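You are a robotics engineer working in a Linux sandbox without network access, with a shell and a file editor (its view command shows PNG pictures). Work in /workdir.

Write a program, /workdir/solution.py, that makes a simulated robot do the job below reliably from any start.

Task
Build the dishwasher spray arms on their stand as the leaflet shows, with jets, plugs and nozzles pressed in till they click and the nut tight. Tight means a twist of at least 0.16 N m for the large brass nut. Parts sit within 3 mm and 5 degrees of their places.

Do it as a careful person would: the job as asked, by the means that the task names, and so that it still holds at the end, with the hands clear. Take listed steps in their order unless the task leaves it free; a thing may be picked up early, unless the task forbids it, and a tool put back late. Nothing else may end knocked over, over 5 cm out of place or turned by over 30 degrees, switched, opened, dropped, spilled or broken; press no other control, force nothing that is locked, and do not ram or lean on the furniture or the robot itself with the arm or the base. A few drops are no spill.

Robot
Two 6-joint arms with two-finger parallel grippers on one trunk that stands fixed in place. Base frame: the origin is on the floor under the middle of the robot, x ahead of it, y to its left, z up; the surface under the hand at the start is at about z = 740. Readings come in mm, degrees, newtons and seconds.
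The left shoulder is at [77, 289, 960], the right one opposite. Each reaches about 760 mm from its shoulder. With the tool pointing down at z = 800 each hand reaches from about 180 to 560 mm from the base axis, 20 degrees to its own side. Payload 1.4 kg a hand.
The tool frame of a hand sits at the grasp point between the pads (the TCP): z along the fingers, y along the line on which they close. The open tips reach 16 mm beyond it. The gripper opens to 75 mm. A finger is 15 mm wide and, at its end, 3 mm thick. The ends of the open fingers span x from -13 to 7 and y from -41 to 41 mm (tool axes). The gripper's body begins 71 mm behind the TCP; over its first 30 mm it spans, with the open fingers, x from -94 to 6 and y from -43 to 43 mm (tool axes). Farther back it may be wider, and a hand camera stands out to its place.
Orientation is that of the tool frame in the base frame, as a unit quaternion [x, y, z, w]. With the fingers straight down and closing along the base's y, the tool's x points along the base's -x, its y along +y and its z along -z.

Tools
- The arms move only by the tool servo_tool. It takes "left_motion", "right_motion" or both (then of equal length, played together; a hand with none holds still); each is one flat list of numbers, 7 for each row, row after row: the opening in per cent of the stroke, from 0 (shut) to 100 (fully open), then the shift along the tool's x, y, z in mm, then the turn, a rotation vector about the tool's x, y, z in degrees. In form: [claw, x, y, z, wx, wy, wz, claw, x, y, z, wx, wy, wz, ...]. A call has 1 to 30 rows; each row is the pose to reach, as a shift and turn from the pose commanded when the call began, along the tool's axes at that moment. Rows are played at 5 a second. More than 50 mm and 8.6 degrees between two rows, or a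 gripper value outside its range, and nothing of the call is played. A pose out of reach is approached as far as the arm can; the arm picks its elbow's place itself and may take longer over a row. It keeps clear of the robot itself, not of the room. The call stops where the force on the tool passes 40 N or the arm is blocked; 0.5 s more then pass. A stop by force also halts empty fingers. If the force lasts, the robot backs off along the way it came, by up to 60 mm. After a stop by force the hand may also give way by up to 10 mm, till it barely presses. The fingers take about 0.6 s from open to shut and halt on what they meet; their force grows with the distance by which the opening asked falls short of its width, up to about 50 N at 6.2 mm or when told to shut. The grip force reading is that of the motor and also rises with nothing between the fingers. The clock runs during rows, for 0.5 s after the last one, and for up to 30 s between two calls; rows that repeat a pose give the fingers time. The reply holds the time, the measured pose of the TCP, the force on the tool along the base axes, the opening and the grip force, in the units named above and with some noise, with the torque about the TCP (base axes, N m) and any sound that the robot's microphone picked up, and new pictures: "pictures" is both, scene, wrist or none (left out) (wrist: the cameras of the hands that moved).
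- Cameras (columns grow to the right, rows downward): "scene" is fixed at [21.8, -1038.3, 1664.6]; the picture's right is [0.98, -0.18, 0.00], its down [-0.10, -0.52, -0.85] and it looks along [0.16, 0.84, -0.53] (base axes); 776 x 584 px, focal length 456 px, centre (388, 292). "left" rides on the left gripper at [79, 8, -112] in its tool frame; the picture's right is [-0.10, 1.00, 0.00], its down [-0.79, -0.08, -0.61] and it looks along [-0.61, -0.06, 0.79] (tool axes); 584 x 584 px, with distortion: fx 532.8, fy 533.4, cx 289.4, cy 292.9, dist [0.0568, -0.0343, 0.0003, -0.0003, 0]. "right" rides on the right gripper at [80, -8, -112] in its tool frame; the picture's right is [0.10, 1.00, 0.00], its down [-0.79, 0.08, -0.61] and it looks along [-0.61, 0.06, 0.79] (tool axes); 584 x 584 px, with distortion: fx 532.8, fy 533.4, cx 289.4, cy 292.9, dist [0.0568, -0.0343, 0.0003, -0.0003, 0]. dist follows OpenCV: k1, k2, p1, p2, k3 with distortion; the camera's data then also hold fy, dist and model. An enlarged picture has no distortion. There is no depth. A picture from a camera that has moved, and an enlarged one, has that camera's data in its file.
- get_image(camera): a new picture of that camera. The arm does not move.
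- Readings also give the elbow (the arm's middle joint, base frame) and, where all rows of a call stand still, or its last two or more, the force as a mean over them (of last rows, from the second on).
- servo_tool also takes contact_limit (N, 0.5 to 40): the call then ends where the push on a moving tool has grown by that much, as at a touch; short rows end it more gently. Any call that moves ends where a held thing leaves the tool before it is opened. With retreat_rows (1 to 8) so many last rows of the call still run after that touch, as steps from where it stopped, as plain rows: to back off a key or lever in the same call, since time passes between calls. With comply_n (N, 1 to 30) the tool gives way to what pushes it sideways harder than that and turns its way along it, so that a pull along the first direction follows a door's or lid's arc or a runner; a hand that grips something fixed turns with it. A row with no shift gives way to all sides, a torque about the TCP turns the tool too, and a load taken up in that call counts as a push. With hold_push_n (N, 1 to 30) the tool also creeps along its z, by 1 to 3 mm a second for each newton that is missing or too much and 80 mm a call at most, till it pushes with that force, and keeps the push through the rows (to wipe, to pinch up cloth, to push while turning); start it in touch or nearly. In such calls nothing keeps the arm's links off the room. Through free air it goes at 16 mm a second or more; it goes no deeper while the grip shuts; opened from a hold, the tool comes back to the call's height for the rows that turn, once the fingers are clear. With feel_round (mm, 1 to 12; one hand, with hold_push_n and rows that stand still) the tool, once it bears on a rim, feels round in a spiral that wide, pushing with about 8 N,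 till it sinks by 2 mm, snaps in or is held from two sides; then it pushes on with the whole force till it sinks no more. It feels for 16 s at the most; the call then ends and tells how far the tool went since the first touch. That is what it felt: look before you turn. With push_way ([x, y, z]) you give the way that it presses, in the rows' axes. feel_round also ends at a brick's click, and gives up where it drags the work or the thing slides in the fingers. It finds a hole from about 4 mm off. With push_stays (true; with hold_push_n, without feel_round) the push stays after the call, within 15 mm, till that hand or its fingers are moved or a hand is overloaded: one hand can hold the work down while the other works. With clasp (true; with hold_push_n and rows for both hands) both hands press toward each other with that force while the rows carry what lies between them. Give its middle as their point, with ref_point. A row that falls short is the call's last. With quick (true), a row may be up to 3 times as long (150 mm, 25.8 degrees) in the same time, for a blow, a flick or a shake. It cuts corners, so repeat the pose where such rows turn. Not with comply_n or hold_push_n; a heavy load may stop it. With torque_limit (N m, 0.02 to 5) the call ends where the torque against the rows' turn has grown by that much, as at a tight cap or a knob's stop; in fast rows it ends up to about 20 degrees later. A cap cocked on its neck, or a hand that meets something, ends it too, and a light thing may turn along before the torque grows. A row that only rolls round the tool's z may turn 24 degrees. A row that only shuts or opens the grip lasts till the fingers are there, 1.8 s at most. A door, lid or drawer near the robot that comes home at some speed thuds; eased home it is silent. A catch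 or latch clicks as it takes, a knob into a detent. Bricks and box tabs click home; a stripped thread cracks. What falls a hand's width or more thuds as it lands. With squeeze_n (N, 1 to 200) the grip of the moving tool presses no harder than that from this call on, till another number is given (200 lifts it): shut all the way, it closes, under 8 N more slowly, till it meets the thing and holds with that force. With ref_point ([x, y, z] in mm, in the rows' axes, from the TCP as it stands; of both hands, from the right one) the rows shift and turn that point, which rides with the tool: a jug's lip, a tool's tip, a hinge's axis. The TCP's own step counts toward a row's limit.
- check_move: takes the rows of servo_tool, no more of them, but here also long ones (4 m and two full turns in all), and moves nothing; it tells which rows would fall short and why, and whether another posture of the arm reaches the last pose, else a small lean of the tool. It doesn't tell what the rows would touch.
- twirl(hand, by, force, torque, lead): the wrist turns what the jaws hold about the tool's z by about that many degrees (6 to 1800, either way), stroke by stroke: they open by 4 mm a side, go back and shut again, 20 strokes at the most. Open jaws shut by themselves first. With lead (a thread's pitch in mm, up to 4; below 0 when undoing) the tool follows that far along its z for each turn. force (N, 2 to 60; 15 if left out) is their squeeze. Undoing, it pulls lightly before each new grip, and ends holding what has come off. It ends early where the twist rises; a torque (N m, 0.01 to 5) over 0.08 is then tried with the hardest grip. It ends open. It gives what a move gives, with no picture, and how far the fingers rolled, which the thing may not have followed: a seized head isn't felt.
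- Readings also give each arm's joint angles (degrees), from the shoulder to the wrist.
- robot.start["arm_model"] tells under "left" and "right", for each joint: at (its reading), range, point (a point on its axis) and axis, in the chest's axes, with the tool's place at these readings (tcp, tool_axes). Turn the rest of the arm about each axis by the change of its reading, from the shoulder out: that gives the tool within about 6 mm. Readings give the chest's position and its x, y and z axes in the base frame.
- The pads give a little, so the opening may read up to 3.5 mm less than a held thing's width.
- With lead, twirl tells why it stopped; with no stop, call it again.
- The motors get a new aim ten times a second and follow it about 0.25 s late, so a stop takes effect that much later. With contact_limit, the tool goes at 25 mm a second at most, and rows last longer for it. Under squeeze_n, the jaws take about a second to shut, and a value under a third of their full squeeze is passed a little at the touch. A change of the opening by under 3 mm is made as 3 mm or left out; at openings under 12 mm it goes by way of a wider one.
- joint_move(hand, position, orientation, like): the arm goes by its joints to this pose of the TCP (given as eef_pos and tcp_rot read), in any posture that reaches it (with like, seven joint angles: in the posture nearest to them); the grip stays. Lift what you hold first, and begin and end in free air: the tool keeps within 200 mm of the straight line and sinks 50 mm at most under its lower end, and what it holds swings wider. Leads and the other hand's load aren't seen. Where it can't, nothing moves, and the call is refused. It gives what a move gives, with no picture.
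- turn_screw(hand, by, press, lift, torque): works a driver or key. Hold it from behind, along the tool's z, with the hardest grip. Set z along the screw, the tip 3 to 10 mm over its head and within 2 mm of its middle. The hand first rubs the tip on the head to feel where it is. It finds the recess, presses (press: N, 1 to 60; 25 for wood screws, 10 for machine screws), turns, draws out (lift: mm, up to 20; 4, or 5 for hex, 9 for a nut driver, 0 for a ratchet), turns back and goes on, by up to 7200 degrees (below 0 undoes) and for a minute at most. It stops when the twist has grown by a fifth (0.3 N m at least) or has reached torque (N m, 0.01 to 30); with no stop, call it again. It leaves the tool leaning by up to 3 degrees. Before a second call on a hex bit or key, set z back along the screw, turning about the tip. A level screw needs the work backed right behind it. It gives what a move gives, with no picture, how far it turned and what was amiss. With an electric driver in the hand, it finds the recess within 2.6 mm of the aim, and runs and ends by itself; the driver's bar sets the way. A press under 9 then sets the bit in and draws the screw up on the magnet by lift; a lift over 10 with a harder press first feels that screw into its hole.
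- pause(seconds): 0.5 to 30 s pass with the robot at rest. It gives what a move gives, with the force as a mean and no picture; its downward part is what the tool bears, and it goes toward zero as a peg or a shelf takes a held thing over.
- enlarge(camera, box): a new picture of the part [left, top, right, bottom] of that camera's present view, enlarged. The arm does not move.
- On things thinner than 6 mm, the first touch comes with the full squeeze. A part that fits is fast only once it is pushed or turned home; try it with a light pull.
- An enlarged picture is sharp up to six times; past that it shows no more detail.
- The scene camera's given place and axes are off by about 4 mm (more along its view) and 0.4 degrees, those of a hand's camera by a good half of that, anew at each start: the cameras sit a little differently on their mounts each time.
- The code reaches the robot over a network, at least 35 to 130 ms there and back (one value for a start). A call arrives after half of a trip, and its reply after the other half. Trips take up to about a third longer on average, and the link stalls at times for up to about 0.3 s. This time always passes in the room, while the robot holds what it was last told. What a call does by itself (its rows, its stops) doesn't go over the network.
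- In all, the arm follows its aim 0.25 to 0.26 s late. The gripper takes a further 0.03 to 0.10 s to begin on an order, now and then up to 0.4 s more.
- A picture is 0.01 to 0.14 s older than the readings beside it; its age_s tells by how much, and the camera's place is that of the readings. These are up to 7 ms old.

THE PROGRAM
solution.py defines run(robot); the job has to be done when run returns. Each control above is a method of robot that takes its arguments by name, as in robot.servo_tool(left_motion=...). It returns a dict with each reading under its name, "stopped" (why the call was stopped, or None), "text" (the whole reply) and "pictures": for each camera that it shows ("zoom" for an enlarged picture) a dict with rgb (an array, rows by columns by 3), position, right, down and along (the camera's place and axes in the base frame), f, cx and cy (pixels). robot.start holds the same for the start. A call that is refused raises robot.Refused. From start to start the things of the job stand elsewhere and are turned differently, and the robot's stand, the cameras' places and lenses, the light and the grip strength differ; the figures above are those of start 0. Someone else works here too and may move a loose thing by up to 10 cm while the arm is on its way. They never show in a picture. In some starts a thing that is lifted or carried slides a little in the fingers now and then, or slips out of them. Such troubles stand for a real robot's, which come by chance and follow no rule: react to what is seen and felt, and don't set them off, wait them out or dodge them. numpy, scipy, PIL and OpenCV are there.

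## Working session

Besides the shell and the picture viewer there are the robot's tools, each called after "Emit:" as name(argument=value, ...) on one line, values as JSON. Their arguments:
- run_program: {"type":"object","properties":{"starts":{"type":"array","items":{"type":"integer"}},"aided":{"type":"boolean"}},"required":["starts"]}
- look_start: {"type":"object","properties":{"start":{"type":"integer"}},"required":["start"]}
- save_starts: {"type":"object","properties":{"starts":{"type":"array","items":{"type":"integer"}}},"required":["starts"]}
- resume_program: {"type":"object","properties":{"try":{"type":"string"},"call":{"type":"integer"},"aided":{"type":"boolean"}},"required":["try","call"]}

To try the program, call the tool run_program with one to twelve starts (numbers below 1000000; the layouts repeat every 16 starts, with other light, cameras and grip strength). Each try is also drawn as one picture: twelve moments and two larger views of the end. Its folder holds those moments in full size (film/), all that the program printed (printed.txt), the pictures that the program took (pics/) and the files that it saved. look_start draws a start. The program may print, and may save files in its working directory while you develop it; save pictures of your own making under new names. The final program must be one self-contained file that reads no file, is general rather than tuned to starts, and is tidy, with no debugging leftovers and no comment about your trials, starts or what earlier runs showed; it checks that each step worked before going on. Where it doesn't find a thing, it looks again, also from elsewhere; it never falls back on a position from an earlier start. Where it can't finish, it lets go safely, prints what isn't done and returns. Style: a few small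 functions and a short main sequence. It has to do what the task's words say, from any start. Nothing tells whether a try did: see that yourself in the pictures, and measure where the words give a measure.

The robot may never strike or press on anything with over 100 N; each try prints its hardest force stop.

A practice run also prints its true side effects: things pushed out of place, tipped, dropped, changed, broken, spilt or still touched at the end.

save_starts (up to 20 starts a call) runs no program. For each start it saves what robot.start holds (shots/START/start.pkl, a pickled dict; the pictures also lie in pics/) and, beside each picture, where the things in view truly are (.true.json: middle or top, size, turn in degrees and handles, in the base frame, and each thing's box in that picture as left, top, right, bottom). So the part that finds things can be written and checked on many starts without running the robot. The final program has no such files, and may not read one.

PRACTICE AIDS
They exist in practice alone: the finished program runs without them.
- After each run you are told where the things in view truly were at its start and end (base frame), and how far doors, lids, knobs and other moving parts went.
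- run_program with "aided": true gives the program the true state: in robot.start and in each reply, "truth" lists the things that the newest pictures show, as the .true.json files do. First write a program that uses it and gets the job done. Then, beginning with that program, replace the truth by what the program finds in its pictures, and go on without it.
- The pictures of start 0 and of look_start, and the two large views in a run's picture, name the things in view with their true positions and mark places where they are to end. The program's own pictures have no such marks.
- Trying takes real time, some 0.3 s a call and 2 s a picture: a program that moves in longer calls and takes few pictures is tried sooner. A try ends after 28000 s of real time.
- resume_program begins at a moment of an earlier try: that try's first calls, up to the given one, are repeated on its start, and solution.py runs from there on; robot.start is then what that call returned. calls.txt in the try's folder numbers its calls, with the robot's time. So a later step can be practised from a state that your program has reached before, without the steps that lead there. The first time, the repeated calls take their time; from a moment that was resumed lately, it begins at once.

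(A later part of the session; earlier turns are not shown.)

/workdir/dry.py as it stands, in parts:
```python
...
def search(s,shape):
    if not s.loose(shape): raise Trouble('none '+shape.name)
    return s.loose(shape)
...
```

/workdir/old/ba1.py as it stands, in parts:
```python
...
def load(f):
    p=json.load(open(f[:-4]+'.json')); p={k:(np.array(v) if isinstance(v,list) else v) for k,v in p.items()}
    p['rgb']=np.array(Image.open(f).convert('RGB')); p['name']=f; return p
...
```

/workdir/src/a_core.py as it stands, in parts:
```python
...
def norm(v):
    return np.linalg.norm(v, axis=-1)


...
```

View /workdir/v/m.png

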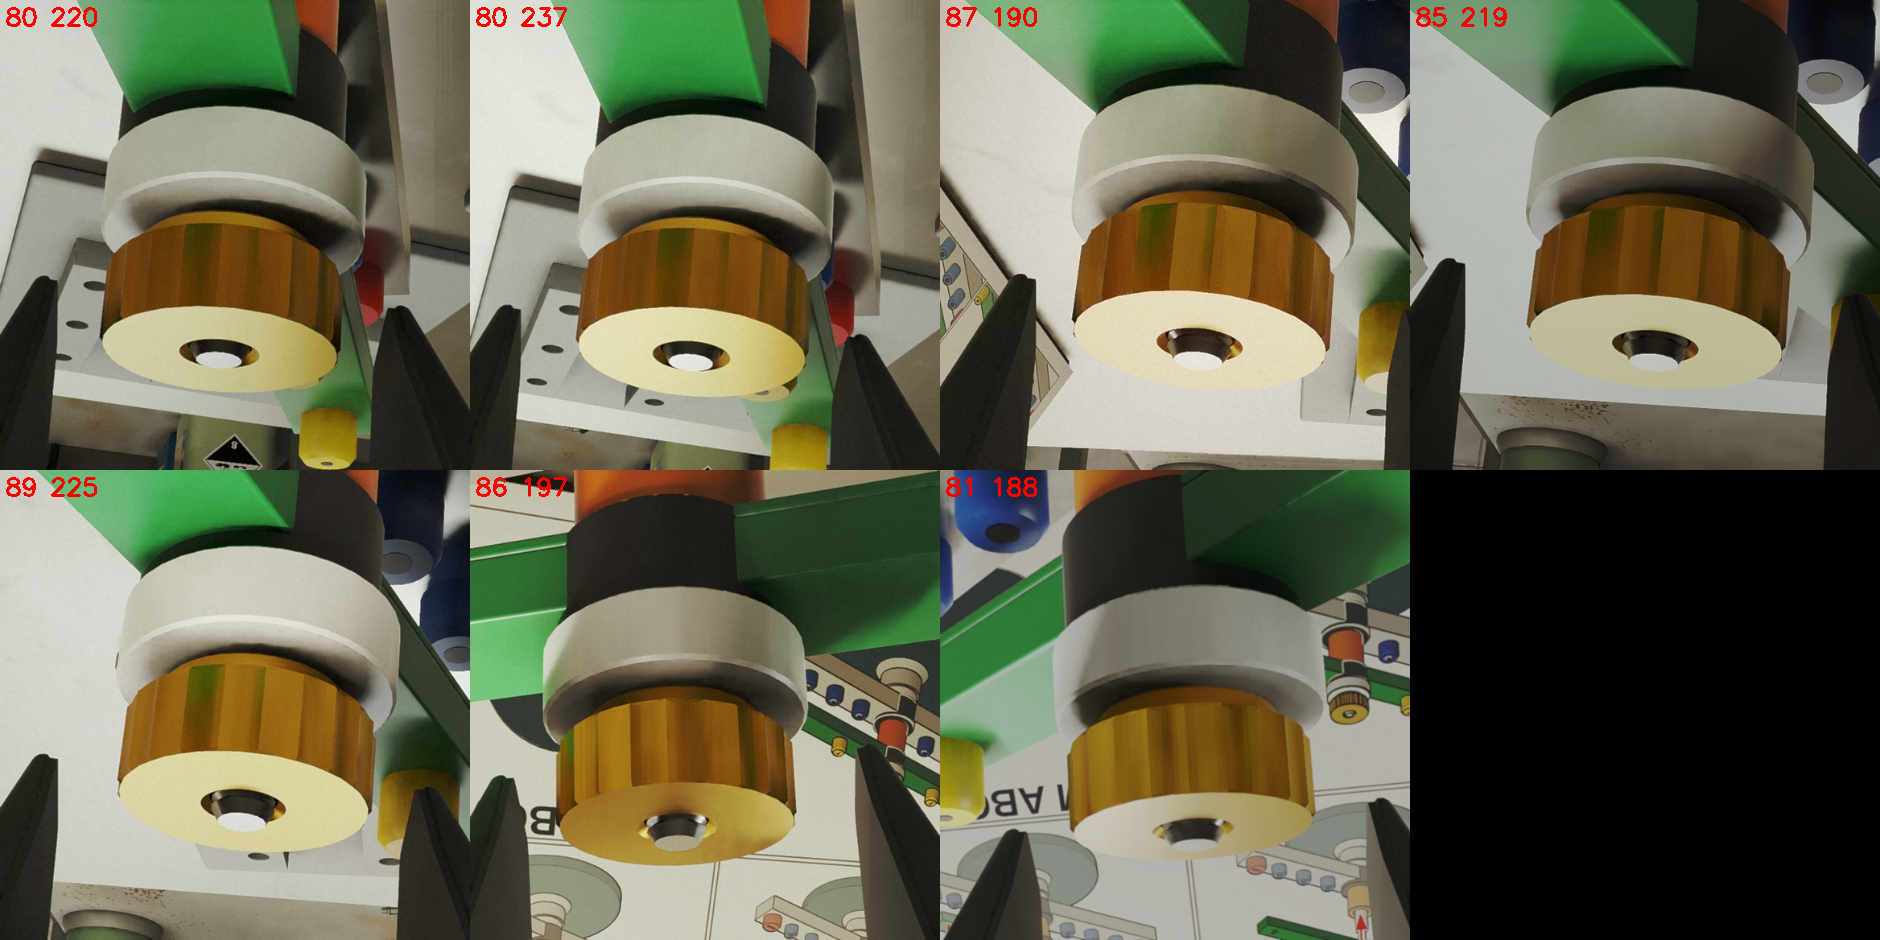

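```bash
cd /workdir && tail -32 runs/044_start80/notes.txt | grep -v TEXT | cut -c1-150; python - <<'E'
import pickle,numpy as np
np.set_printoptions(precision=1,suppress=True,linewidth=200)
for s in (80,87,86,85,89,88):
    L=pickle.load(open('/workdir/runs/044_start%d/log.pkl'%s,'rb'))
    print('==',s)
    c=0
    for i,(n,k,o) in enumerate(L):
        if 'torque_limit' in k:
            c+=1
            if s==80 and 4<c and i<1110: continue
            h='right' if 'right_motion' in k else 'left'
            b=L[i-1][2]
            if len(k[h+'_motion'])<50: continue
            print(i+1,round(o['time_s']-b['time_s'],1),'F0',b[h+'_wrist_force'],'M0',b[h+'_moment'],'->',o[h+'_wrist_force'],o[h+'_moment'],'d',np.array(o[h+'_joint angles'])-b[h+'_joint angles'],o[h+'_opening'],(o.get('stopped') or '')[8:17])
E
```

```text
[1115 4089s] nut [533.2  -78.36 875.14] 0.84 0.83 0.69 []
[1118 4094s] nut [535.12 -78.91 875.66] 0.97 0.78 0.77 []
[1121 4101s] STOP stopped in row 4 (right hand): the torque grew by the amount asked; the commanded pose is now the measured one
[1121 4101s] stroke 0 0.97 29.3 [0.05, 0.1, -0.08] snap
[1125 4119s] stroke 1 0.47 0.0 [0.07, 0.04, 0.07] snap
[1129 4141s] stroke 2 -0.03 0.0 [0.11, -0.08, 0.1] snap
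[1132 4150s] nut [533.57 -78.84 874.76] 0.87 0.82 0.81 []
[1135 4162s] stroke 3 0.87 0.0 [0.14, -0.17, 0.12] snap
[1139 4183s] stroke 4 0.37 0.0 [0.05, 0.07, 0.04] snap
[1142 4201s] FAILED llow
    self.play(aims + aims[-1:], **limits)
    ~~~~~~~~~^^^^^^^^^^^^^^^^^^^^^^^^^^^^
  File "solution.py", line 256, in play
    self.take(self.robot.servo_tool(**{self.name + "_motion": motion}, squeeze_n=self.squeeze, **limits))
              ~~~~~~~~~~~~~~~~~~~~~^^^^^^^^^^^^^^^^^^^^^^^^^^^^^^^^^^^^^^^^^^^^^^^^^^^^^^^^^^^^^^^^^^^^^
  File "solution.py", line 2177, in f
    o = getattr(s.r, n)(**k)
           ~~~~~~~~~~~~^^
    nap()
    ~~~^^
       ~~~~~~~~~~~~~^^^^^^^^^^^^^^^^^^^^
  File "solution.py", line 2173, in boom
    def boom(*a): raise KeyboardInterrupt('watchdog')
                  ^^^^^^^^^^^^^^^^^^^^^^^^^^^^^^^^^^^
KeyboardInterrupt: watchdog

== 80
1008 9.5 F0 [-7.8, -1.6, -0.3] M0 [-0.08, 0.12, 0.0] -> [-5.8, -6.0, 0.9] [-0.08, 0.17, 0.1] d [ 14.8   4.1   0.   -7.2   6.6  69.  154.5] 29.1 
1012 1.4 F0 [5.8, 2.6, 2.1] M0 [-0.15, 0.24, 0.03] -> [-8.3, -1.6, -3.6] [0.02, 0.09, -0.08] d [  0.7  -6.2   0.   11.6 -12.1   1.8  10.1] 29.3 in row 4 
1016 1.5 F0 [0.7, 1.0, 1.4] M0 [-0.04, 0.08, -0.16] -> [-8.2, -1.2, -3.9] [-0.05, -0.04, -0.09] d [  0.4  -8.4   0.   15.4 -15.4   2.4  14.1] 29.0 in row 5 
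1023 7.1 F0 [-1.4, -0.4, 1.0] M0 [-0.02, 0.03, -0.04] -> [-6.3, -5.7, 0.8] [0.06, -0.06, 0.08] d [ 14.4  -1.8   0.    5.   -5.8  69.7 155.7] 0.0 
1121 1.4 F0 [-3.3, 0.1, -0.1] M0 [0.01, -0.07, -0.05] -> [-7.6, -2.0, -4.7] [0.05, 0.1, -0.08] d [  0.5  -5.9   0.   11.2 -11.9   1.5  10.6] 29.3 in row 4 
1125 8.0 F0 [1.1, 0.0, 3.1] M0 [-0.03, 0.07, -0.04] -> [-7.3, -7.0, -0.2] [0.07, 0.04, 0.07] d [ 14.8  -0.3   0.    1.   -2.   69.5 156.3] 0.0 
1129 7.4 F0 [-3.1, -1.0, -0.7] M0 [-0.03, 0.12, -0.02] -> [-7.5, -6.8, -0.9] [0.11, -0.08, 0.1] d [ 14.9   0.4   0.   -0.4  -1.2  69.3 156.1] 0.0 
1135 7.0 F0 [0.7, 0.1, 1.2] M0 [-0.05, 0.03, -0.06] -> [-7.1, -6.4, -1.5] [0.14, -0.17, 0.12] d [ 14.7  -1.2   0.    3.   -3.   68.9 156.5] 0.0 
1139 7.4 F0 [-5.6, -2.1, -1.5] M0 [-0.03, -0.03, -0.04] -> [-6.7, -7.0, -1.5] [0.05, 0.07, 0.04] d [ 15.    0.4   0.    0.4  -1.3  69.3 156.3] 0.0 
== 87
923 9.5 F0 [-1.2, 1.0, 0.4] M0 [-0.09, 0.16, -0.01] -> [-5.6, -7.0, 1.4] [-0.09, 0.2, 0.13] d [ 15.3   2.4   0.   -4.    4.4  68.9 154.9] 29.2 
927 10.2 F0 [-1.0, 1.4, -0.1] M0 [-0.17, 0.15, -0.04] -> [-5.9, -5.6, 0.0] [-0.05, 0.19, 0.08] d [ 15.3   2.6   0.   -4.4   4.7  69.1 155.1] 29.2 
932 5.6 F0 [-5.6, -0.2, -0.3] M0 [-0.01, -0.05, -0.02] -> [0.4, 0.5, 0.2] [0.09, -0.03, 0.0] d [  7.4 -17.9   0.   32.6 -41.2  32.9  72.7] 29.2 in row 15
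936 2.3 F0 [-4.0, -1.1, 0.0] M0 [0.01, 0.01, -0.08] -> [-5.7, -1.6, 0.1] [0.09, 0.14, -0.03] d [  1.7 -11.9   0.   21.8 -26.2   7.9  28.3] 29.2 in row 7 
== 86
865 10.2 F0 [-0.7, 1.5, -0.1] M0 [-0.04, -0.06, -0.04] -> [-7.0, -0.3, 0.3] [0.01, 0.28, 0.09] d [ -17.    15.3    0.   -24.4   33.5  -66.  -158.2] 29.0 
870 8.6 F0 [-1.7, -0.1, 0.5] M0 [0.02, 0.0, 0.0] -> [-6.6, 0.7, 0.0] [0.01, 0.28, 0.08] d [ -17.    14.5    0.   -22.9   31.9  -66.  -158.1] 29.0 
874 9.3 F0 [1.2, 1.0, -0.7] M0 [-0.03, 0.02, 0.02] -> [-6.6, 0.1, -0.5] [0.01, 0.3, 0.11] d [ -17.    14.7    0.   -23.3   32.4  -65.6 -158. ] 29.0 
878 9.4 F0 [-1.0, 1.5, -0.1] M0 [-0.02, 0.0, -0.03] -> [-6.6, 0.9, 0.4] [0.05, 0.24, 0.11] d [ -17.1   15.3    0.   -24.4   33.4  -65.8 -158.4] 29.0 
883 5.0 F0 [0.1, -1.5, 0.7] M0 [-0.03, 0.03, 0.0] -> [-0.2, -0.7, -0.7] [0.01, 0.01, 0.06] d [ -9.   -9.3   0.   15.3 -23.7 -33.  -59.6] 29.0 in row 13
887 1.6 F0 [-0.2, 1.0, -0.1] M0 [-0.03, -0.02, -0.1] -> [-2.0, 2.0, -0.2] [0.12, -0.04, -0.05] d [ -1.8  -4.3   0.    7.1 -11.2  -5.9 -16.1] 29.3 in row 4 
== 85
984 9.6 F0 [-5.5, -2.3, 0.6] M0 [0.07, -0.12, 0.02] -> [-5.3, -7.5, 0.6] [-0.17, 0.19, 0.12] d [ 14.   -0.5   0.    1.   -0.8  66.  135.2] 29.2 
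988 6.0 F0 [1.3, 0.1, 0.7] M0 [-0.03, 0.04, 0.05] -> [-6.7, -6.8, 0.6] [-0.15, 0.18, 0.13] d [ 13.9  -0.2   0.    0.5  -0.4  66.1 135.5] 29.2 
994 7.9 F0 [-8.0, -3.3, -0.5] M0 [0.06, -0.09, 0.04] -> [2.9, 3.7, 2.5] [0.02, -0.03, -0.06] d [ 12.6  -9.6   0.   18.2 -19.1  59.8 112.1] 29.4 in row 23
998 2.1 F0 [-5.9, -2.8, 0.5] M0 [0.07, -0.06, -0.01] -> [-6.8, -2.5, -0.1] [0.08, 0.02, -0.11] d [  1.  -11.4   0.   21.5 -22.1   6.8  22.4] 29.2 in row 6 
== 89
1052 7.1 F0 [3.4, 1.6, 0.9] M0 [-0.01, 0.17, 0.01] -> [-8.0, -7.4, -0.1] [-0.04, 0.11, 0.05] d [ 12.8   1.4   0.   -2.5   1.6  64.6 122.8] 29.0 
1056 6.8 F0 [-2.9, -1.3, -0.3] M0 [0.04, -0.02, 0.05] -> [-8.3, -6.9, 0.0] [0.0, 0.11, 0.11] d [ 12.9   1.    0.   -1.7   1.5  64.4 122.6] 30.7 
1060 7.2 F0 [-1.8, -0.1, -0.4] M0 [-0.02, -0.08, 0.01] -> [-9.0, -6.1, 0.1] [0.01, 0.01, 0.1] d [ 13.    1.4   0.   -2.6   2.1  63.7 123. ] 31.0 
1066 6.7 F0 [-9.4, -1.5, 0.1] M0 [0.03, -0.14, -0.05] -> [0.0, 0.1, 0.9] [0.05, 0.01, -0.03] d [ 12.   -7.    0.   13.5 -14.7  60.  109.7] 10.2 in row 22
1070 1.1 F0 [-11.0, -3.8, -0.3] M0 [0.07, -0.15, -0.12] -> [-9.5, -2.4, -0.5] [0.05, 0.21, -0.1] d [ 0.2 -3.7  0.   7.3 -6.7  1.2  4.8] 29.0 in row 3 
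== 88
1040 5.3 F0 [-7.3, 4.6, -0.7] M0 [-0.03, -0.11, -0.01] -> [-11.5, 2.5, 0.0] [0.0, 0.01, 0.1] d [-11.5  -0.5   0.    1.3  -1.2 -55.2 -75.4] 31.0 
1044 4.0 F0 [4.6, -1.7, 0.9] M0 [0.16, 0.23, 0.04] -> [-11.9, 1.7, 0.4] [-0.04, 0.16, 0.13] d [-11.5   0.7   0.   -1.2   0.8 -55.  -75.4] 29.0 
1048 5.3 F0 [-7.5, 4.2, 1.1] M0 [0.04, -0.13, 0.05] -> [-11.1, 2.3, -0.2] [-0.01, 0.14, 0.18] d [-11.1   0.    0.    0.2  -0.3 -54.6 -74.9] 30.1 
1053 5.3 F0 [2.5, -0.3, 0.4] M0 [-0.03, 0.05, -0.02] -> [-10.4, 2.3, -0.7] [-0.08, 0.08, 0.12] d [-11.4  -0.2   0.    0.7  -0.8 -55.4 -74.9] 31.2 
1057 5.6 F0 [-1.4, 2.0, -0.1] M0 [-0.05, -0.07, -0.04] -> [-11.9, 2.4, 1.0] [-0.02, 0.02, 0.09] d [-11.1   0.2   0.   -0.2   0.  -54.7 -75.3] 30.8 
1061 4.2 F0 [-3.7, 2.2, 0.4] M0 [-0.06, -0.1, -0.02] -> [2.2, -1.3, 0.0] [0.0, -0.09, 0.0] d [ -7.  -10.2   0.   20.5 -19.6 -34.  -44. ] 29.5 in row 11
1067 1.2 F0 [-11.5, 6.7, -0.2] M0 [-0.14, -0.13, -0.12] -> [-9.4, 5.4, -0.9] [-0.03, -0.07, 0.05] d [ -0.9  -6.8   0.   13.8 -11.6  -4.3  -5.7] 28.8 in row 3 
```

```bash
cd /workdir && python - <<'E'
import cv2,numpy as np,glob,pickle
ims=[cv2.imread('runs/044_start%d/film.png'%s)[600:1000] for s in (80,87)]
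cv2.imwrite('v/m.png',cv2.resize(np.vstack(ims),None,fx=1.5,fy=1.5,interpolation=cv2.INTER_CUBIC))
for s in (80,87):
    L=pickle.load(open('runs/044_start%d/log.pkl'%s,'rb'))
    last={}
    for i,(n,k,o) in enumerate(L):
        for t in o.get('truth',[]):
            if t['centre'][2]>780 and not any(w in t['name'] for w in('jet','plug','nozzle','leaflet')): last[t['name']+str(int(t['centre'][2]>830))]=(i,t['centre'],t['yaw'],t['tilt'])
    for k,v in last.items(): print(s,k,v)
    print([ (i,t['yaw']) for i,(n,k,o) in enumerate(L) for t in o.get('truth',[]) if 'stand' in t['name']][-22:])
E
```

```text
80 spray arm stand0 (1141, [532.0, -80.0, 812.0], 69.0, 0)
80 white bearing ring0 (1141, [533.0, -80.0, 785.0], 127.0, 0)
80 white bearing ring1 (1141, [532.0, -80.0, 863.0], -6.0, 0)
80 steel wash arm0 (1141, [533.0, -79.0, 801.0], 116.0, 0)
80 steel wash arm1 (116, [532.0, -80.0, 862.0], -139.0, 2)
80 orange spacer0 (1141, [533.0, -80.0, 827.0], 96.0, 0)
80 orange spacer1 (478, [532.0, -80.0, 832.0], 106.0, 2)
80 green rinse arm0 (492, [324.0, -61.0, 800.0], -90.0, 5)
80 green rinse arm1 (1141, [533.0, -79.0, 850.0], -64.0, 0)
[(1120, 69.0), (1121, 69.0), (1122, 69.0), (1123, 69.0), (1124, 69.0), (1125, 69.0), (1126, 69.0), (1127, 69.0), (1128, 69.0), (1129, 69.0), (1130, 69.0), (1131, 69.0), (1132, 69.0), (1133, 69.0), (1134, 69.0), (1135, 69.0), (1136, 69.0), (1137, 69.0), (1138, 69.0), (1139, 69.0), (1140, 69.0), (1141, 69.0)]
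87 spray arm stand0 (943, [484.0, -54.0, 812.0], -163.0, 0)
87 white bearing ring0 (943, [484.0, -53.0, 785.0], -157.0, 0)
87 white bearing ring1 (943, [484.0, -54.0, 863.0], 30.0, 0)
87 steel wash arm0 (943, [485.0, -54.0, 801.0], -66.0, 0)
87 steel wash arm1 (117, [483.0, -54.0, 861.0], -140.0, 1)
87 orange spacer0 (943, [484.0, -53.0, 827.0], 164.0, 0)
87 orange spacer1 (535, [484.0, -54.0, 831.0], 176.0, 1)
87 green rinse arm0 (552, [273.0, -12.0, 799.0], -90.0, 0)
87 green rinse arm1 (943, [485.0, -54.0, 850.0], 114.0, 0)
[(922, -163.0), (923, -163.0), (924, -163.0), (925, -163.0), (926, -163.0), (927, -163.0), (928, -163.0), (929, -163.0), (930, -163.0), (931, -163.0), (932, -163.0), (933, -163.0), (934, -163.0), (935, -163.0), (936, -163.0), (937, -163.0), (938, -163.0), (939, -163.0), (940, -163.0), (941, -163.0), (942, -163.0), (943, -163.0)]
```

View /workdir/v/m.png

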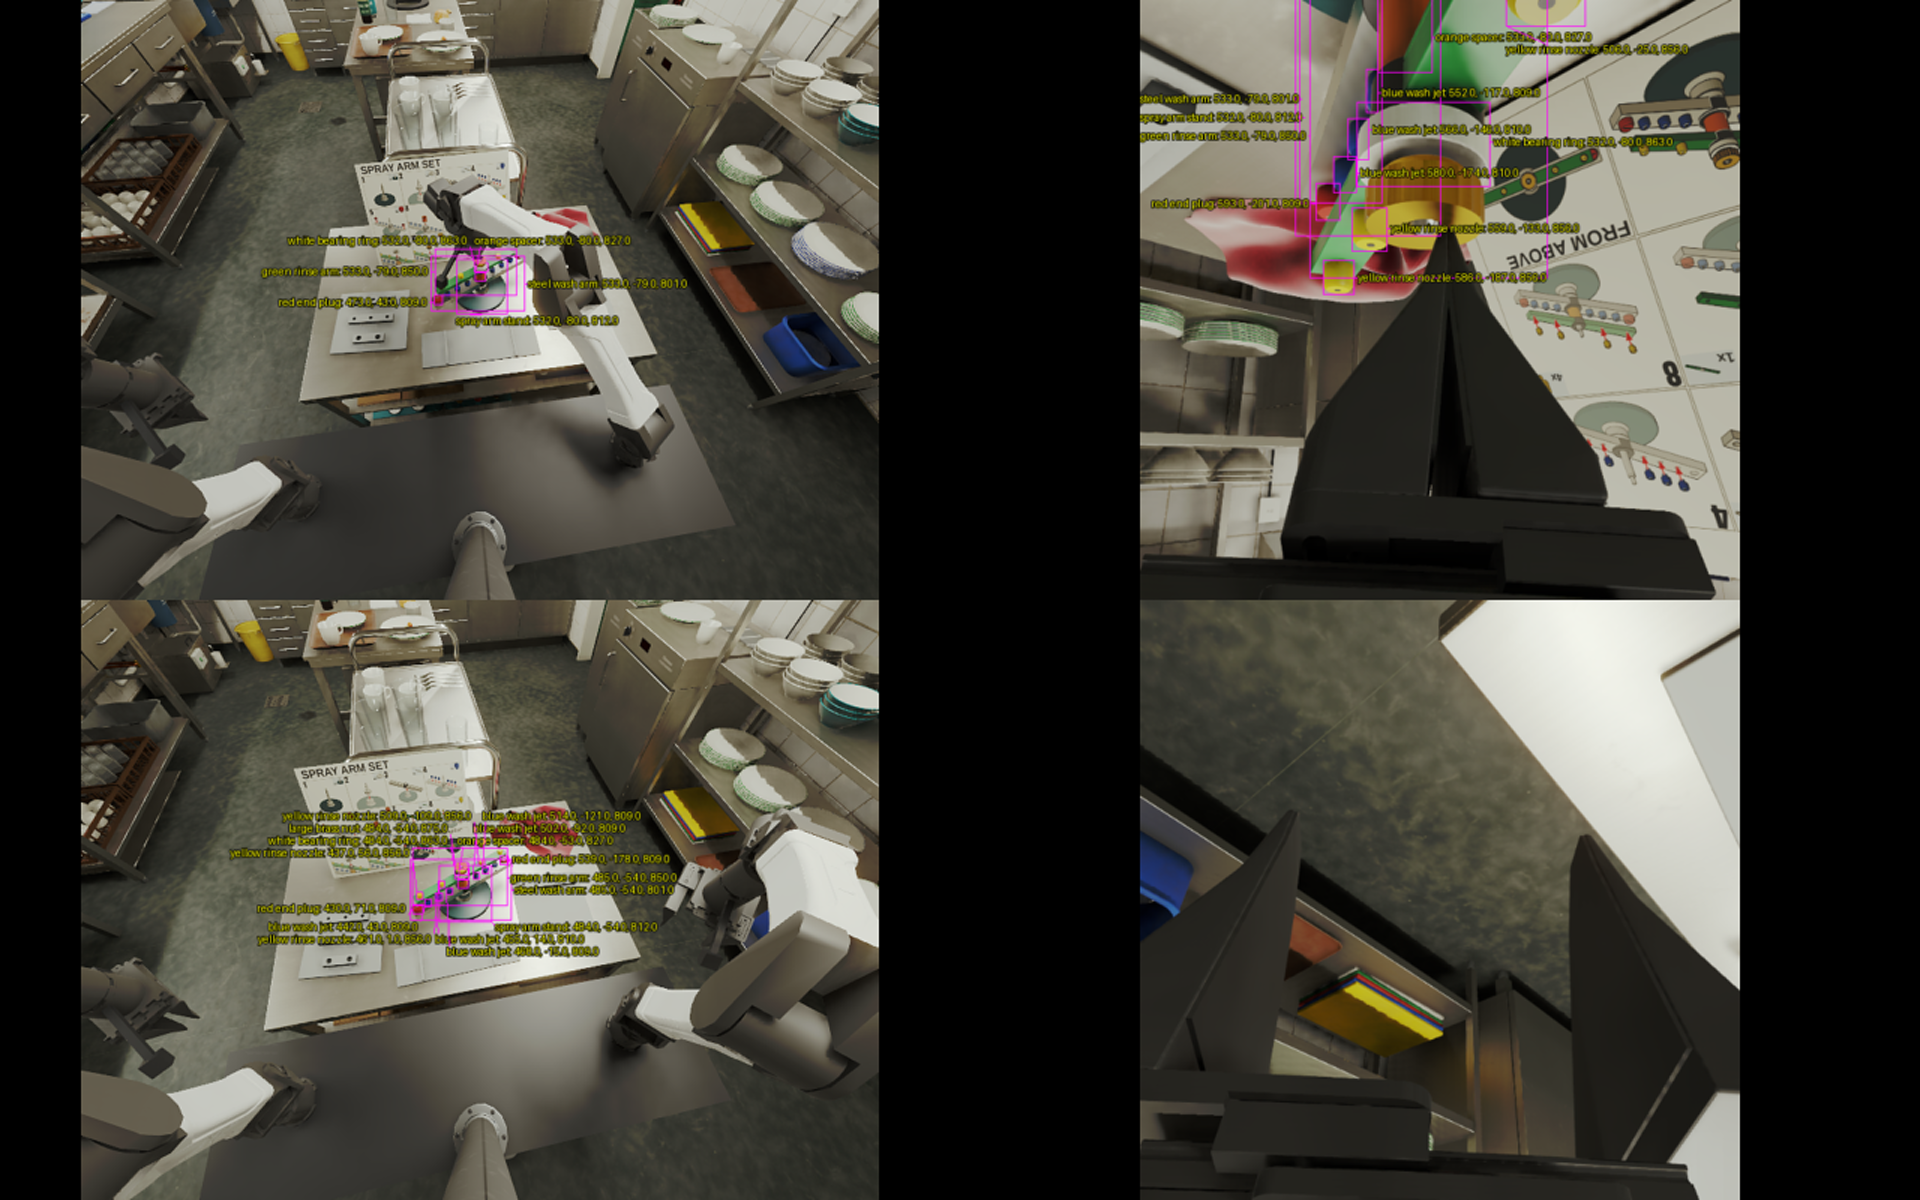

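```bash
cd /workdir && cat > q41.py <<'E'
import pickle,numpy as np,glob,re
rows=[]
for d in sorted(glob.glob('runs/04[2-4]_*')):
    try: L=pickle.load(open(d+'/log.pkl','rb')); N=open(d+'/notes.txt').read().split('\n')
    except Exception: continue
    if not N[0].startswith('[0 '): continue
    name=''
    for j,l in enumerate(N):
        m=re.match(r'\[(\d+) \d+s\] refit (\w+ \w+)',l)
        if m: name=m.group(2); c0=int(m.group(1))
        m=re.match(r'\[(\d+) \d+s\] placed (\w+) ([\d.]+) \[(.*)\]',l)
        if m:
            c=int(m.group(1)); h=m.group(2); o=L[c-1][2]
            if h+'_wrist_force' not in o: continue
            F=np.array(o[h+'_wrist_force']); op=o[h+'_opening']-L[c0-2][2].get(h+'_opening',0)
            nxt=' '.join(N[j+1:j+5]); ld=re.search(r'load \w+ \w+( \w+)? \[.*?\] \[(.*?)\] \[(.*?)\]',nxt)
            dl=np.linalg.norm([float(x) for x in ld.group(2).split()]) if ld else -1
            da=np.linalg.norm([float(x) for x in ld.group(3).split()]) if ld else -1
            rows.append((F[2],op,float(m.group(3)),float(m.group(4).split()[2]),dl,da,name,d[5:],c,'TROUBLE' in nxt))
print(len(rows)); Fz=np.array([r[0] for r in rows]); print(np.percentile(Fz,[50,80,90,95,98]))
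for r in sorted(rows,reverse=True)[:22]: print('F %.1f op %.1f left %.1f dz %.1f shift %.1f ang %.0f'%r[:6],*r[6:])
print()
for r in sorted(rows,key=lambda r:-(r[4] if r[4]>=0 else 99))[:22]: print('F %.1f op %.1f left %.1f dz %.1f shift %.1f ang %.0f'%r[:6],*r[6:])
E
timeout 200 python q41.py
```

```text
430
[ 1.5    3.1    4.     6.055 10.642]
F 17.4 op 0.0 left 3.9 dz 2.6 shift 6.4 ang 12 green rinse 044_start82 533 False
F 16.0 op -0.1 left 1.6 dz 0.5 shift 1.6 ang 2 red plug 042_start69 267 False
F 13.5 op 0.0 left 8.8 dz 8.6 shift -1.0 ang -1 blue jet 042_start74 145 True
F 12.9 op 0.0 left 7.6 dz 7.5 shift -1.0 ang -1 blue jet 042_start78 235 True
F 12.3 op 0.0 left 1.6 dz 1.5 shift 0.2 ang 1 blue jet 044_start89 249 False
F 12.0 op -0.7 left 3.1 dz 3.2 shift -1.0 ang -1 red plug 044_start89 503 True
F 11.6 op -0.3 left 2.9 dz -1.0 shift -1.0 ang -1 red plug 042_start69 250 True
F 10.9 op 0.0 left 1.0 dz 0.6 shift 1.1 ang 0 yellow nozzle 044_start82 595 False
F 10.7 op -0.4 left 1.3 dz 0.7 shift 1.5 ang 1 white ring 044_start91 92 False
F 10.6 op 0.0 left 4.2 dz -1.1 shift -1.0 ang -1 red plug 042_start69 228 True
F 9.7 op -0.3 left 1.2 dz 0.9 shift 2.3 ang 0 white ring 042_start69 88 False
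F 9.5 op 0.0 left 0.8 dz 0.6 shift 3.0 ang 4 yellow nozzle 044_start87 750 False
F 9.3 op 0.0 left 0.8 dz 0.5 shift 2.5 ang 0 white ring 042_start75 85 False
F 8.1 op 0.1 left 3.9 dz 4.2 shift -1.0 ang -1 blue jet 042_start74 159 True
F 7.7 op -0.1 left 1.5 dz 1.5 shift 2.0 ang 1 blue jet 044_start81 251 False
F 7.5 op 0.0 left 1.6 dz 1.3 shift 0.7 ang 2 blue jet 044_start85 198 False
F 7.2 op 0.2 left 0.8 dz 0.3 shift 0.7 ang 1 yellow nozzle 042_start75 370 False
F 7.2 op 0.1 left 4.2 dz 4.2 shift -1.0 ang -1 blue jet 042_start74 131 True
F 6.8 op -0.4 left 1.5 dz 0.8 shift -1.0 ang -1 blue jet 044_start91 213 True
F 6.3 op 0.0 left 2.1 dz 1.9 shift 1.0 ang 2 blue jet 042_start74 220 False
F 6.2 op -0.2 left 0.6 dz -0.1 shift 2.0 ang 1 white ring 044_start80 82 False
F 6.1 op 0.0 left 1.2 dz 1.0 shift 1.6 ang 2 blue jet 044_start90 238 False

F 1.2 op 0.0 left 0.6 dz 0.1 shift -1.0 ang -1 steel wash 042_start69 110 True
F -4.2 op 0.1 left 12.0 dz -6.8 shift -1.0 ang -1 steel wash 042_start69 138 True
F 10.6 op 0.0 left 4.2 dz -1.1 shift -1.0 ang -1 red plug 042_start69 228 True
F 11.6 op -0.3 left 2.9 dz -1.0 shift -1.0 ang -1 red plug 042_start69 250 True
F 2.3 op 0.0 left 20.7 dz 12.0 shift -1.0 ang -1 orange spacer 042_start69 337 True
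F 1.2 op 0.0 left 9.1 dz 7.4 shift -1.0 ang -1 orange spacer 042_start69 357 True
F 1.5 op 0.0 left 2.5 dz 2.2 shift -1.0 ang -1 blue jet 042_start72 232 True
F 7.2 op 0.1 left 4.2 dz 4.2 shift -1.0 ang -1 blue jet 042_start74 131 True
F 13.5 op 0.0 left 8.8 dz 8.6 shift -1.0 ang -1 blue jet 042_start74 145 True
F 8.1 op 0.1 left 3.9 dz 4.2 shift -1.0 ang -1 blue jet 042_start74 159 True
F 1.6 op 0.0 left 2.6 dz -1.4 shift -1.0 ang -1 blue jet 042_start74 268 True
F 12.9 op 0.0 left 7.6 dz 7.5 shift -1.0 ang -1 blue jet 042_start78 235 True
F 12.0 op -0.7 left 3.1 dz 3.2 shift -1.0 ang -1 red plug 044_start89 503 True
F 1.7 op 0.0 left 4.9 dz 4.9 shift -1.0 ang -1 blue jet 044_start90 169 True
F 6.8 op -0.4 left 1.5 dz 0.8 shift -1.0 ang -1 blue jet 044_start91 213 True
F 17.4 op 0.0 left 3.9 dz 2.6 shift 6.4 ang 12 green rinse 044_start82 533 False
F 0.8 op 0.0 left 1.3 dz 0.8 shift 5.7 ang 13 blue jet 044_start91 188 False
F 1.9 op 0.0 left 0.4 dz -0.2 shift 5.2 ang 1 white ring 044_start83 84 False
F 1.0 op 0.0 left 2.5 dz -1.7 shift 5.2 ang 0 white ring 044_start89 88 False
F 4.9 op 0.0 left 0.7 dz 0.1 shift 5.0 ang 2 yellow nozzle 044_start80 717 False
F 1.1 op 0.0 left 0.8 dz 0.2 shift 4.8 ang 0 blue jet 044_start90 405 False
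F 0.5 op 0.0 left 0.7 dz 0.1 shift 4.6 ang 1 blue jet 044_start84 337 False
```

```bash
cd /workdir && python - <<'E'
import glob,re
for f in sorted(glob.glob('runs/044*/notes.txt')):
    step='';out={}
    for l in open(f):
        m=re.search(r'===== \d+ (.*) cpu',l)
        if m: step=m.group(1)
        m=re.match(r'\[(\d+) .*?TROUBLE (.*)',l)
        if m: out.setdefault(step,[]).append(m.group(1)+':'+m.group(2).replace('the ','').replace('is not where it was','MOVED')[:28].strip())
    print(f[14:16],{k:v[:4] for k,v in out.items() if 'tight' not in k})
E
awk '/===== 15/,/===== 19/' runs/044_start89/notes.txt | grep -v "load \|TEXT\|colours\|holes\|landing" | cut -c1-150 | head -90
```

```text
80 {'nozzle 2': ['562:green rinse arm MOVED'], 'nozzle 4': ['747:green rinse arm MOVED', '789:green rinse arm MOVED', '843:green rinse arm MOVED']}
81 {'nozzle 3': ['629:green rinse arm MOVED']}
82 {'the wash arm': ['130:spindle MOVED'], 'the upper ring': ['795:white ring does not go on sp'], 'the nut': ['817:brass nut MOVED']}
83 {'nozzle 3': ['812:green rinse arm MOVED', '860:left arm cannot reach that f'], 'nozzle 4': ['1005:green rinse arm MOVED']}
84 {'nozzle 4': ['661:green rinse arm MOVED']}
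85 {'nozzle 2': ['605:yellow nozzle MOVED']}
86 {'nozzle 2': ['539:green rinse arm MOVED', '573:green rinse arm MOVED']}
87 {}
88 {}
89 {'plug 1': ['427:red plug MOVED'], 'plug 2': ['504:fingers do not get round red'], 'nozzle 2': ['656:green rinse arm MOVED', '690:green rinse arm MOVED', '743:green rinse arm MOVED'], 'nozzle 4': ['869:green rinse arm MOVED']}
90 {'jet 2': ['170:fingers do not get round blu', '181:blue jet is not held properl'], 'nozzle 2': ['745:a yellow nozzle does not cli']}
91 {'jet 2': ['198:blue jet MOVED', '215:left arm was stopped in row', '224:blue jet MOVED', '230:blue jet MOVED'], 'jet 3': ['309:blue jet MOVED'], 'jet 5': ['540:no blue jet was found', '643:no blue jet was found', '745:no blue jet was found', '849:no blue jet was found'], 'jet 6': ['1373:no blue jet was found', '1478:no blue jet was found']}
[575 1862s] ===== 15 nozzle 1 cpu 251
[575 1863s] direct yellow nozzle [ 496.18 -442.08  754.64] 0.95 right
[577 1871s] refit yellow nozzle [ 495.05 -442.44  753.5 ] [-1.13 -0.36 -1.15] [-0.11 -0.19  0.13] 0.81
[582 1876s] placed right 0.23 [-0.05  0.57 -0.  ]
[583 1877s] gripped right 0.23 12.2 [0.54 0.28 0.29]
[585 1881s] setting right 0.46
[585 1881s] held -45.34 [ 0.02  0.13 -0.4 ]
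[587 1888s] measure [-0.52 -4.13 18.18] [-8.38  0.78] [-2.71 -0.57 -0.42] 29.8 1 0.82
[592 1895s] measure [0.7  0.14 4.4 ] [-6.91 -1.33] [-2.7  -0.07 -0.4 ] 29.5 1 0.86
[597 1901s] measure [2.56 1.39 4.21] [-7.88 -1.68] [-2.45 -0.42 -0.37] 29.6 1 0.87
[602 1907s] measure [1.34 0.32 2.  ] [-7.86 -1.57] [-3.07 -0.87 -0.37] 29.6 1 0.86
[607 1913s] measure [1.81 0.46 4.86] [-8.75 -1.95] [-3.47 -1.21 -0.4 ] 29.6 1 0.84
[611 1926s] descended [  0.81  -0.5  -11.59] [-4.0, -4.3, 1.8]
[612 1929s] miss [ 6.53  0.08 -0.  ] [-6.81 -2.72] [  0.86  -0.5  -12.49] 0.84
[616 1940s] miss [-0.06  0.17  0.21] [-6.5  -2.72] [  0.68  -0.57 -12.79] 0.86
[617 1948s] push 7 [-1.25  1.95 -6.07] [0.3, 1.1, 8.1] 12.2
[618 1952s] push 13 [ -2.26   3.28 -14.51] [0.3, 0.9, 11.8] 12.2
[621 1962s] CHECKPOINT 16 call 621
[621 1962s] ===== 16 nozzle 2 cpu 256
[621 1962s] direct yellow nozzle [ 432.93 -338.58  754.61] inf None
[621 1965s] detour [ 488.34 -275.    754.67] 1.86 0.49 right [347.96 -24.   770.5 ]
[623 1971s] refit yellow nozzle [ 488.51 -274.27  753.56] [ 0.16  0.73 -1.11] [-1.09  1.43  0.36] 0.75
[630 1983s] placed right 0.27 [ 0.09 -0.41 -0.17]
[631 1984s] gripped right 0.27 19.1 [ 0.51 -0.36 -0.23]
[638 2003s] identify yellow nozzle [346.5  -24.53 756.58] [-0.12 -0.99 -0.01] 0.79
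[638 2003s] direct yellow nozzle [345.85 -24.59 757.62] 1.15 right
[640 2008s] refit yellow nozzle [344.56 -24.03 756.38] [-1.29  0.56 -1.24] [-0.15 -0.44  0.07] 0.88
[651 2019s] placed right 1.02 [0.54 0.65 0.53]
[652 2020s] gripped right 1.02 12.5 [0.39 0.8  0.61]
[654 2023s] setting right 0.81
[654 2023s] held -44.66 [ 0.97  0.22 -1.16]
[656 2038s] measure [  5.02 -25.61  21.39] [-8.04 -2.84] [-1.35 -0.74 -1.26] 7.3 9 0.38
[656 2038s] TROUBLE the green rinse arm is not where it was 
[659 2053s] find stand 0.4 [-0.52 -0.92 -0.  ]
[659 2054s] angle green rinse arm 26.91 [-0.42  0.29 -1.05] 0.82
[659 2057s] angle steel wash arm 118.23 [-0.72 -0.26 -1.57] 0.81
[659 2057s] setting right 0.96
[659 2057s] held -43.96 [ 1.12  0.09 -1.39]
[661 2068s] measure [-5.52  4.86 16.38] [-7.19  0.79] [ 0.34 -0.23 -1.46] 26.7 1 0.74
[663 2073s] measure [1.57 0.03 5.42] [-7.5   0.54] [-0.04 -0.35 -1.4 ] 26.7 1 0.72
[668 2080s] measure [ 1.7  -0.96  3.74] [-8.23  1.07] [-0.59 -0.52 -1.47] 26.7 1 0.71
[673 2089s] measure [-0.28 -0.33  3.94] [-7.29  0.69] [-0.05 -0.27 -1.5 ] 26.7 1 0.73
[678 2099s] measure [ 1.37 -0.97  4.02] [-7.3   0.67] [-0.4  -0.36 -1.53] 26.8 1 0.74
[681 2110s] descended [ 1.62 -1.06 -2.87] [-4.2, 0.5, 0.7]
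[682 2116s] miss [ 8.36 -0.66  0.59] [-4.95 -2.12] [-0.17 -0.39 -4.21] 0.74
[687 2133s] miss [-0.49  7.22 -0.73] [-3.97 -2.  ] [ 0.33 -7.38 -1.65] 0.32
[690 2153s] measure [-4.32 21.38 21.75] [0.15 0.16] [-0.74  0.6  -2.12] 49.2 9 0.42
[690 2153s] TROUBLE the green rinse arm is not where it was 
[693 2173s] find stand 0.41 [-0.12  0.7  -0.19]
[693 2173s] angle green rinse arm 31.15 [-0.66  0.21 -0.92] 0.82
[693 2177s] angle steel wash arm 118.27 [-0.81 -0.51 -1.5 ] 0.8
[693 2177s] setting right inf
[700 2204s] identify yellow nozzle [348.38 144.41 749.98] [-0.77 -0.64 -0.  ] 0.67
[700 2205s] identify yellow nozzle [325.09 123.49 751.98] [-0.75 -0.31  0.58] 0.02
[700 2205s] anchor yellow nozzle [349.7  146.56 747.04] -2.94 [-3.33 -2.32 -0.  ] 0.43
[700 2205s] direct yellow nozzle [349.7  146.56 747.04] 1.45 right
[702 2209s] refit yellow nozzle [349.31 143.95 749.46] [-0.39 -2.61  2.42] [-0.33 -0.2  -0.09] 0.84
[710 2216s] placed right 0.8 [ 0.92 -0.96  0.85]
[711 2218s] gripped right 0.8 12.2 [ 0.87 -0.69  0.94]
[713 2223s] setting right 0.86
[713 2223s] held -45.55 [-0.29  0.16 -1.36]
[715 2238s] measure [-3.53 -5.07 17.02] [-8.11  0.59] [-1.26  0.17 -1.  ] 31.1 1 0.7
[720 2260s] measure [1.52 0.59 4.72] [-7.43 -0.42] [-1.71 -0.39 -1.05] 31.1 1 0.69
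[723 2274s] descended [ 3.13  0.62 -1.88] [-2.9, -3.2, 0.8]
[724 2284s] miss [9.3  1.05 1.17] [-3.89 -1.19] [ 0.24  0.06 -3.56] 0.37
[727 2313s] measure [-6.31 -0.43 20.52] [-0.42  0.5 ] [-1.39 -0.79 -1.7 ] 30.9 1 0.73
[731 2335s] measure [0.99 0.15 4.52] [-7.71 -0.5 ] [-1.26 -0.98 -1.57] 30.8 1 0.69
[734 2352s] descended [-0.23 -0.42 -4.02] [-6.2, -6.9, 1.9]
[735 2358s] miss [ 6.68  0.52 -0.17] [-5.58 -1.9 ] [-0.44 -0.71 -4.5 ] 0.72
[740 2380s] miss [-0.68  1.41  1.09] [-4.56 -2.11] [-0.26 -2.21 -4.39] 0.38
[743 2411s] measure [  1.1  -30.84  19.01] [-0.27  0.6 ] [-1.   -1.53 -2.03] 1.3 9 0.45
[743 2411s] TROUBLE the green rinse arm is not where it was 
[746 2442s] find stand 0.41 [-0.49 -0.42 -0.2 ]
[746 2443s] angle green rinse arm 33.26 [-0.29  0.61 -1.12] 0.8
[746 2446s] angle steel wash arm 118.33 [-0.66 -0.24 -1.59] 0.79
[746 2446s] setting right 0.87
[746 2446s] held -44.88 [-0.49  0.18 -1.11]
[748 2461s] measure [ 3.61  0.19 22.56] [-9.16  1.12] [-0.52 -0.58 -1.68] 33.0 1 0.75
[753 2477s] measure [ 2.13 -1.93  5.83] [-7.69  0.98] [-0.64 -0.55 -1.66] 33.0 1 0.73
[758 2494s] measure [ 0.63 -0.52  2.52] [-7.84  0.51] [-0.53 -0.42 -1.81] 33.0 1 0.71
[761 2512s] descended [ 0.61  0.37 -3.23] [-7.3, 0.2, 3.0]
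[762 2516s] miss [ 7.41 -0.23  0.44] [-5.44 -0.81] [-0.18  0.69 -4.48] 0.74
[766 2535s] miss [-0.21  0.07  0.86] [-5.06 -1.28] [-0.09  0.46 -4.53] 0.74
[767 2545s] push 7 [ 0.04 -1.62 -4.34] [-1.4, 1.0, 8.1] 12.2
[768 2550s] push 13 [  0.4   -2.4  -11.92] [0.8, 1.9, 12.6] 12.2
[771 2560s] CHECKPOINT 17 call 771
[771 2560s] ===== 17 nozzle 3 cpu 347
[771 2561s] swing 33.02 168.02
[776 2592s] angle green rinse arm 143.26 [-0.49 -2.35 -1.73] 0.79
[776 2599s] angle steel wash arm 118.69 [-0.11 -1.84 -1.58] 0.79
```

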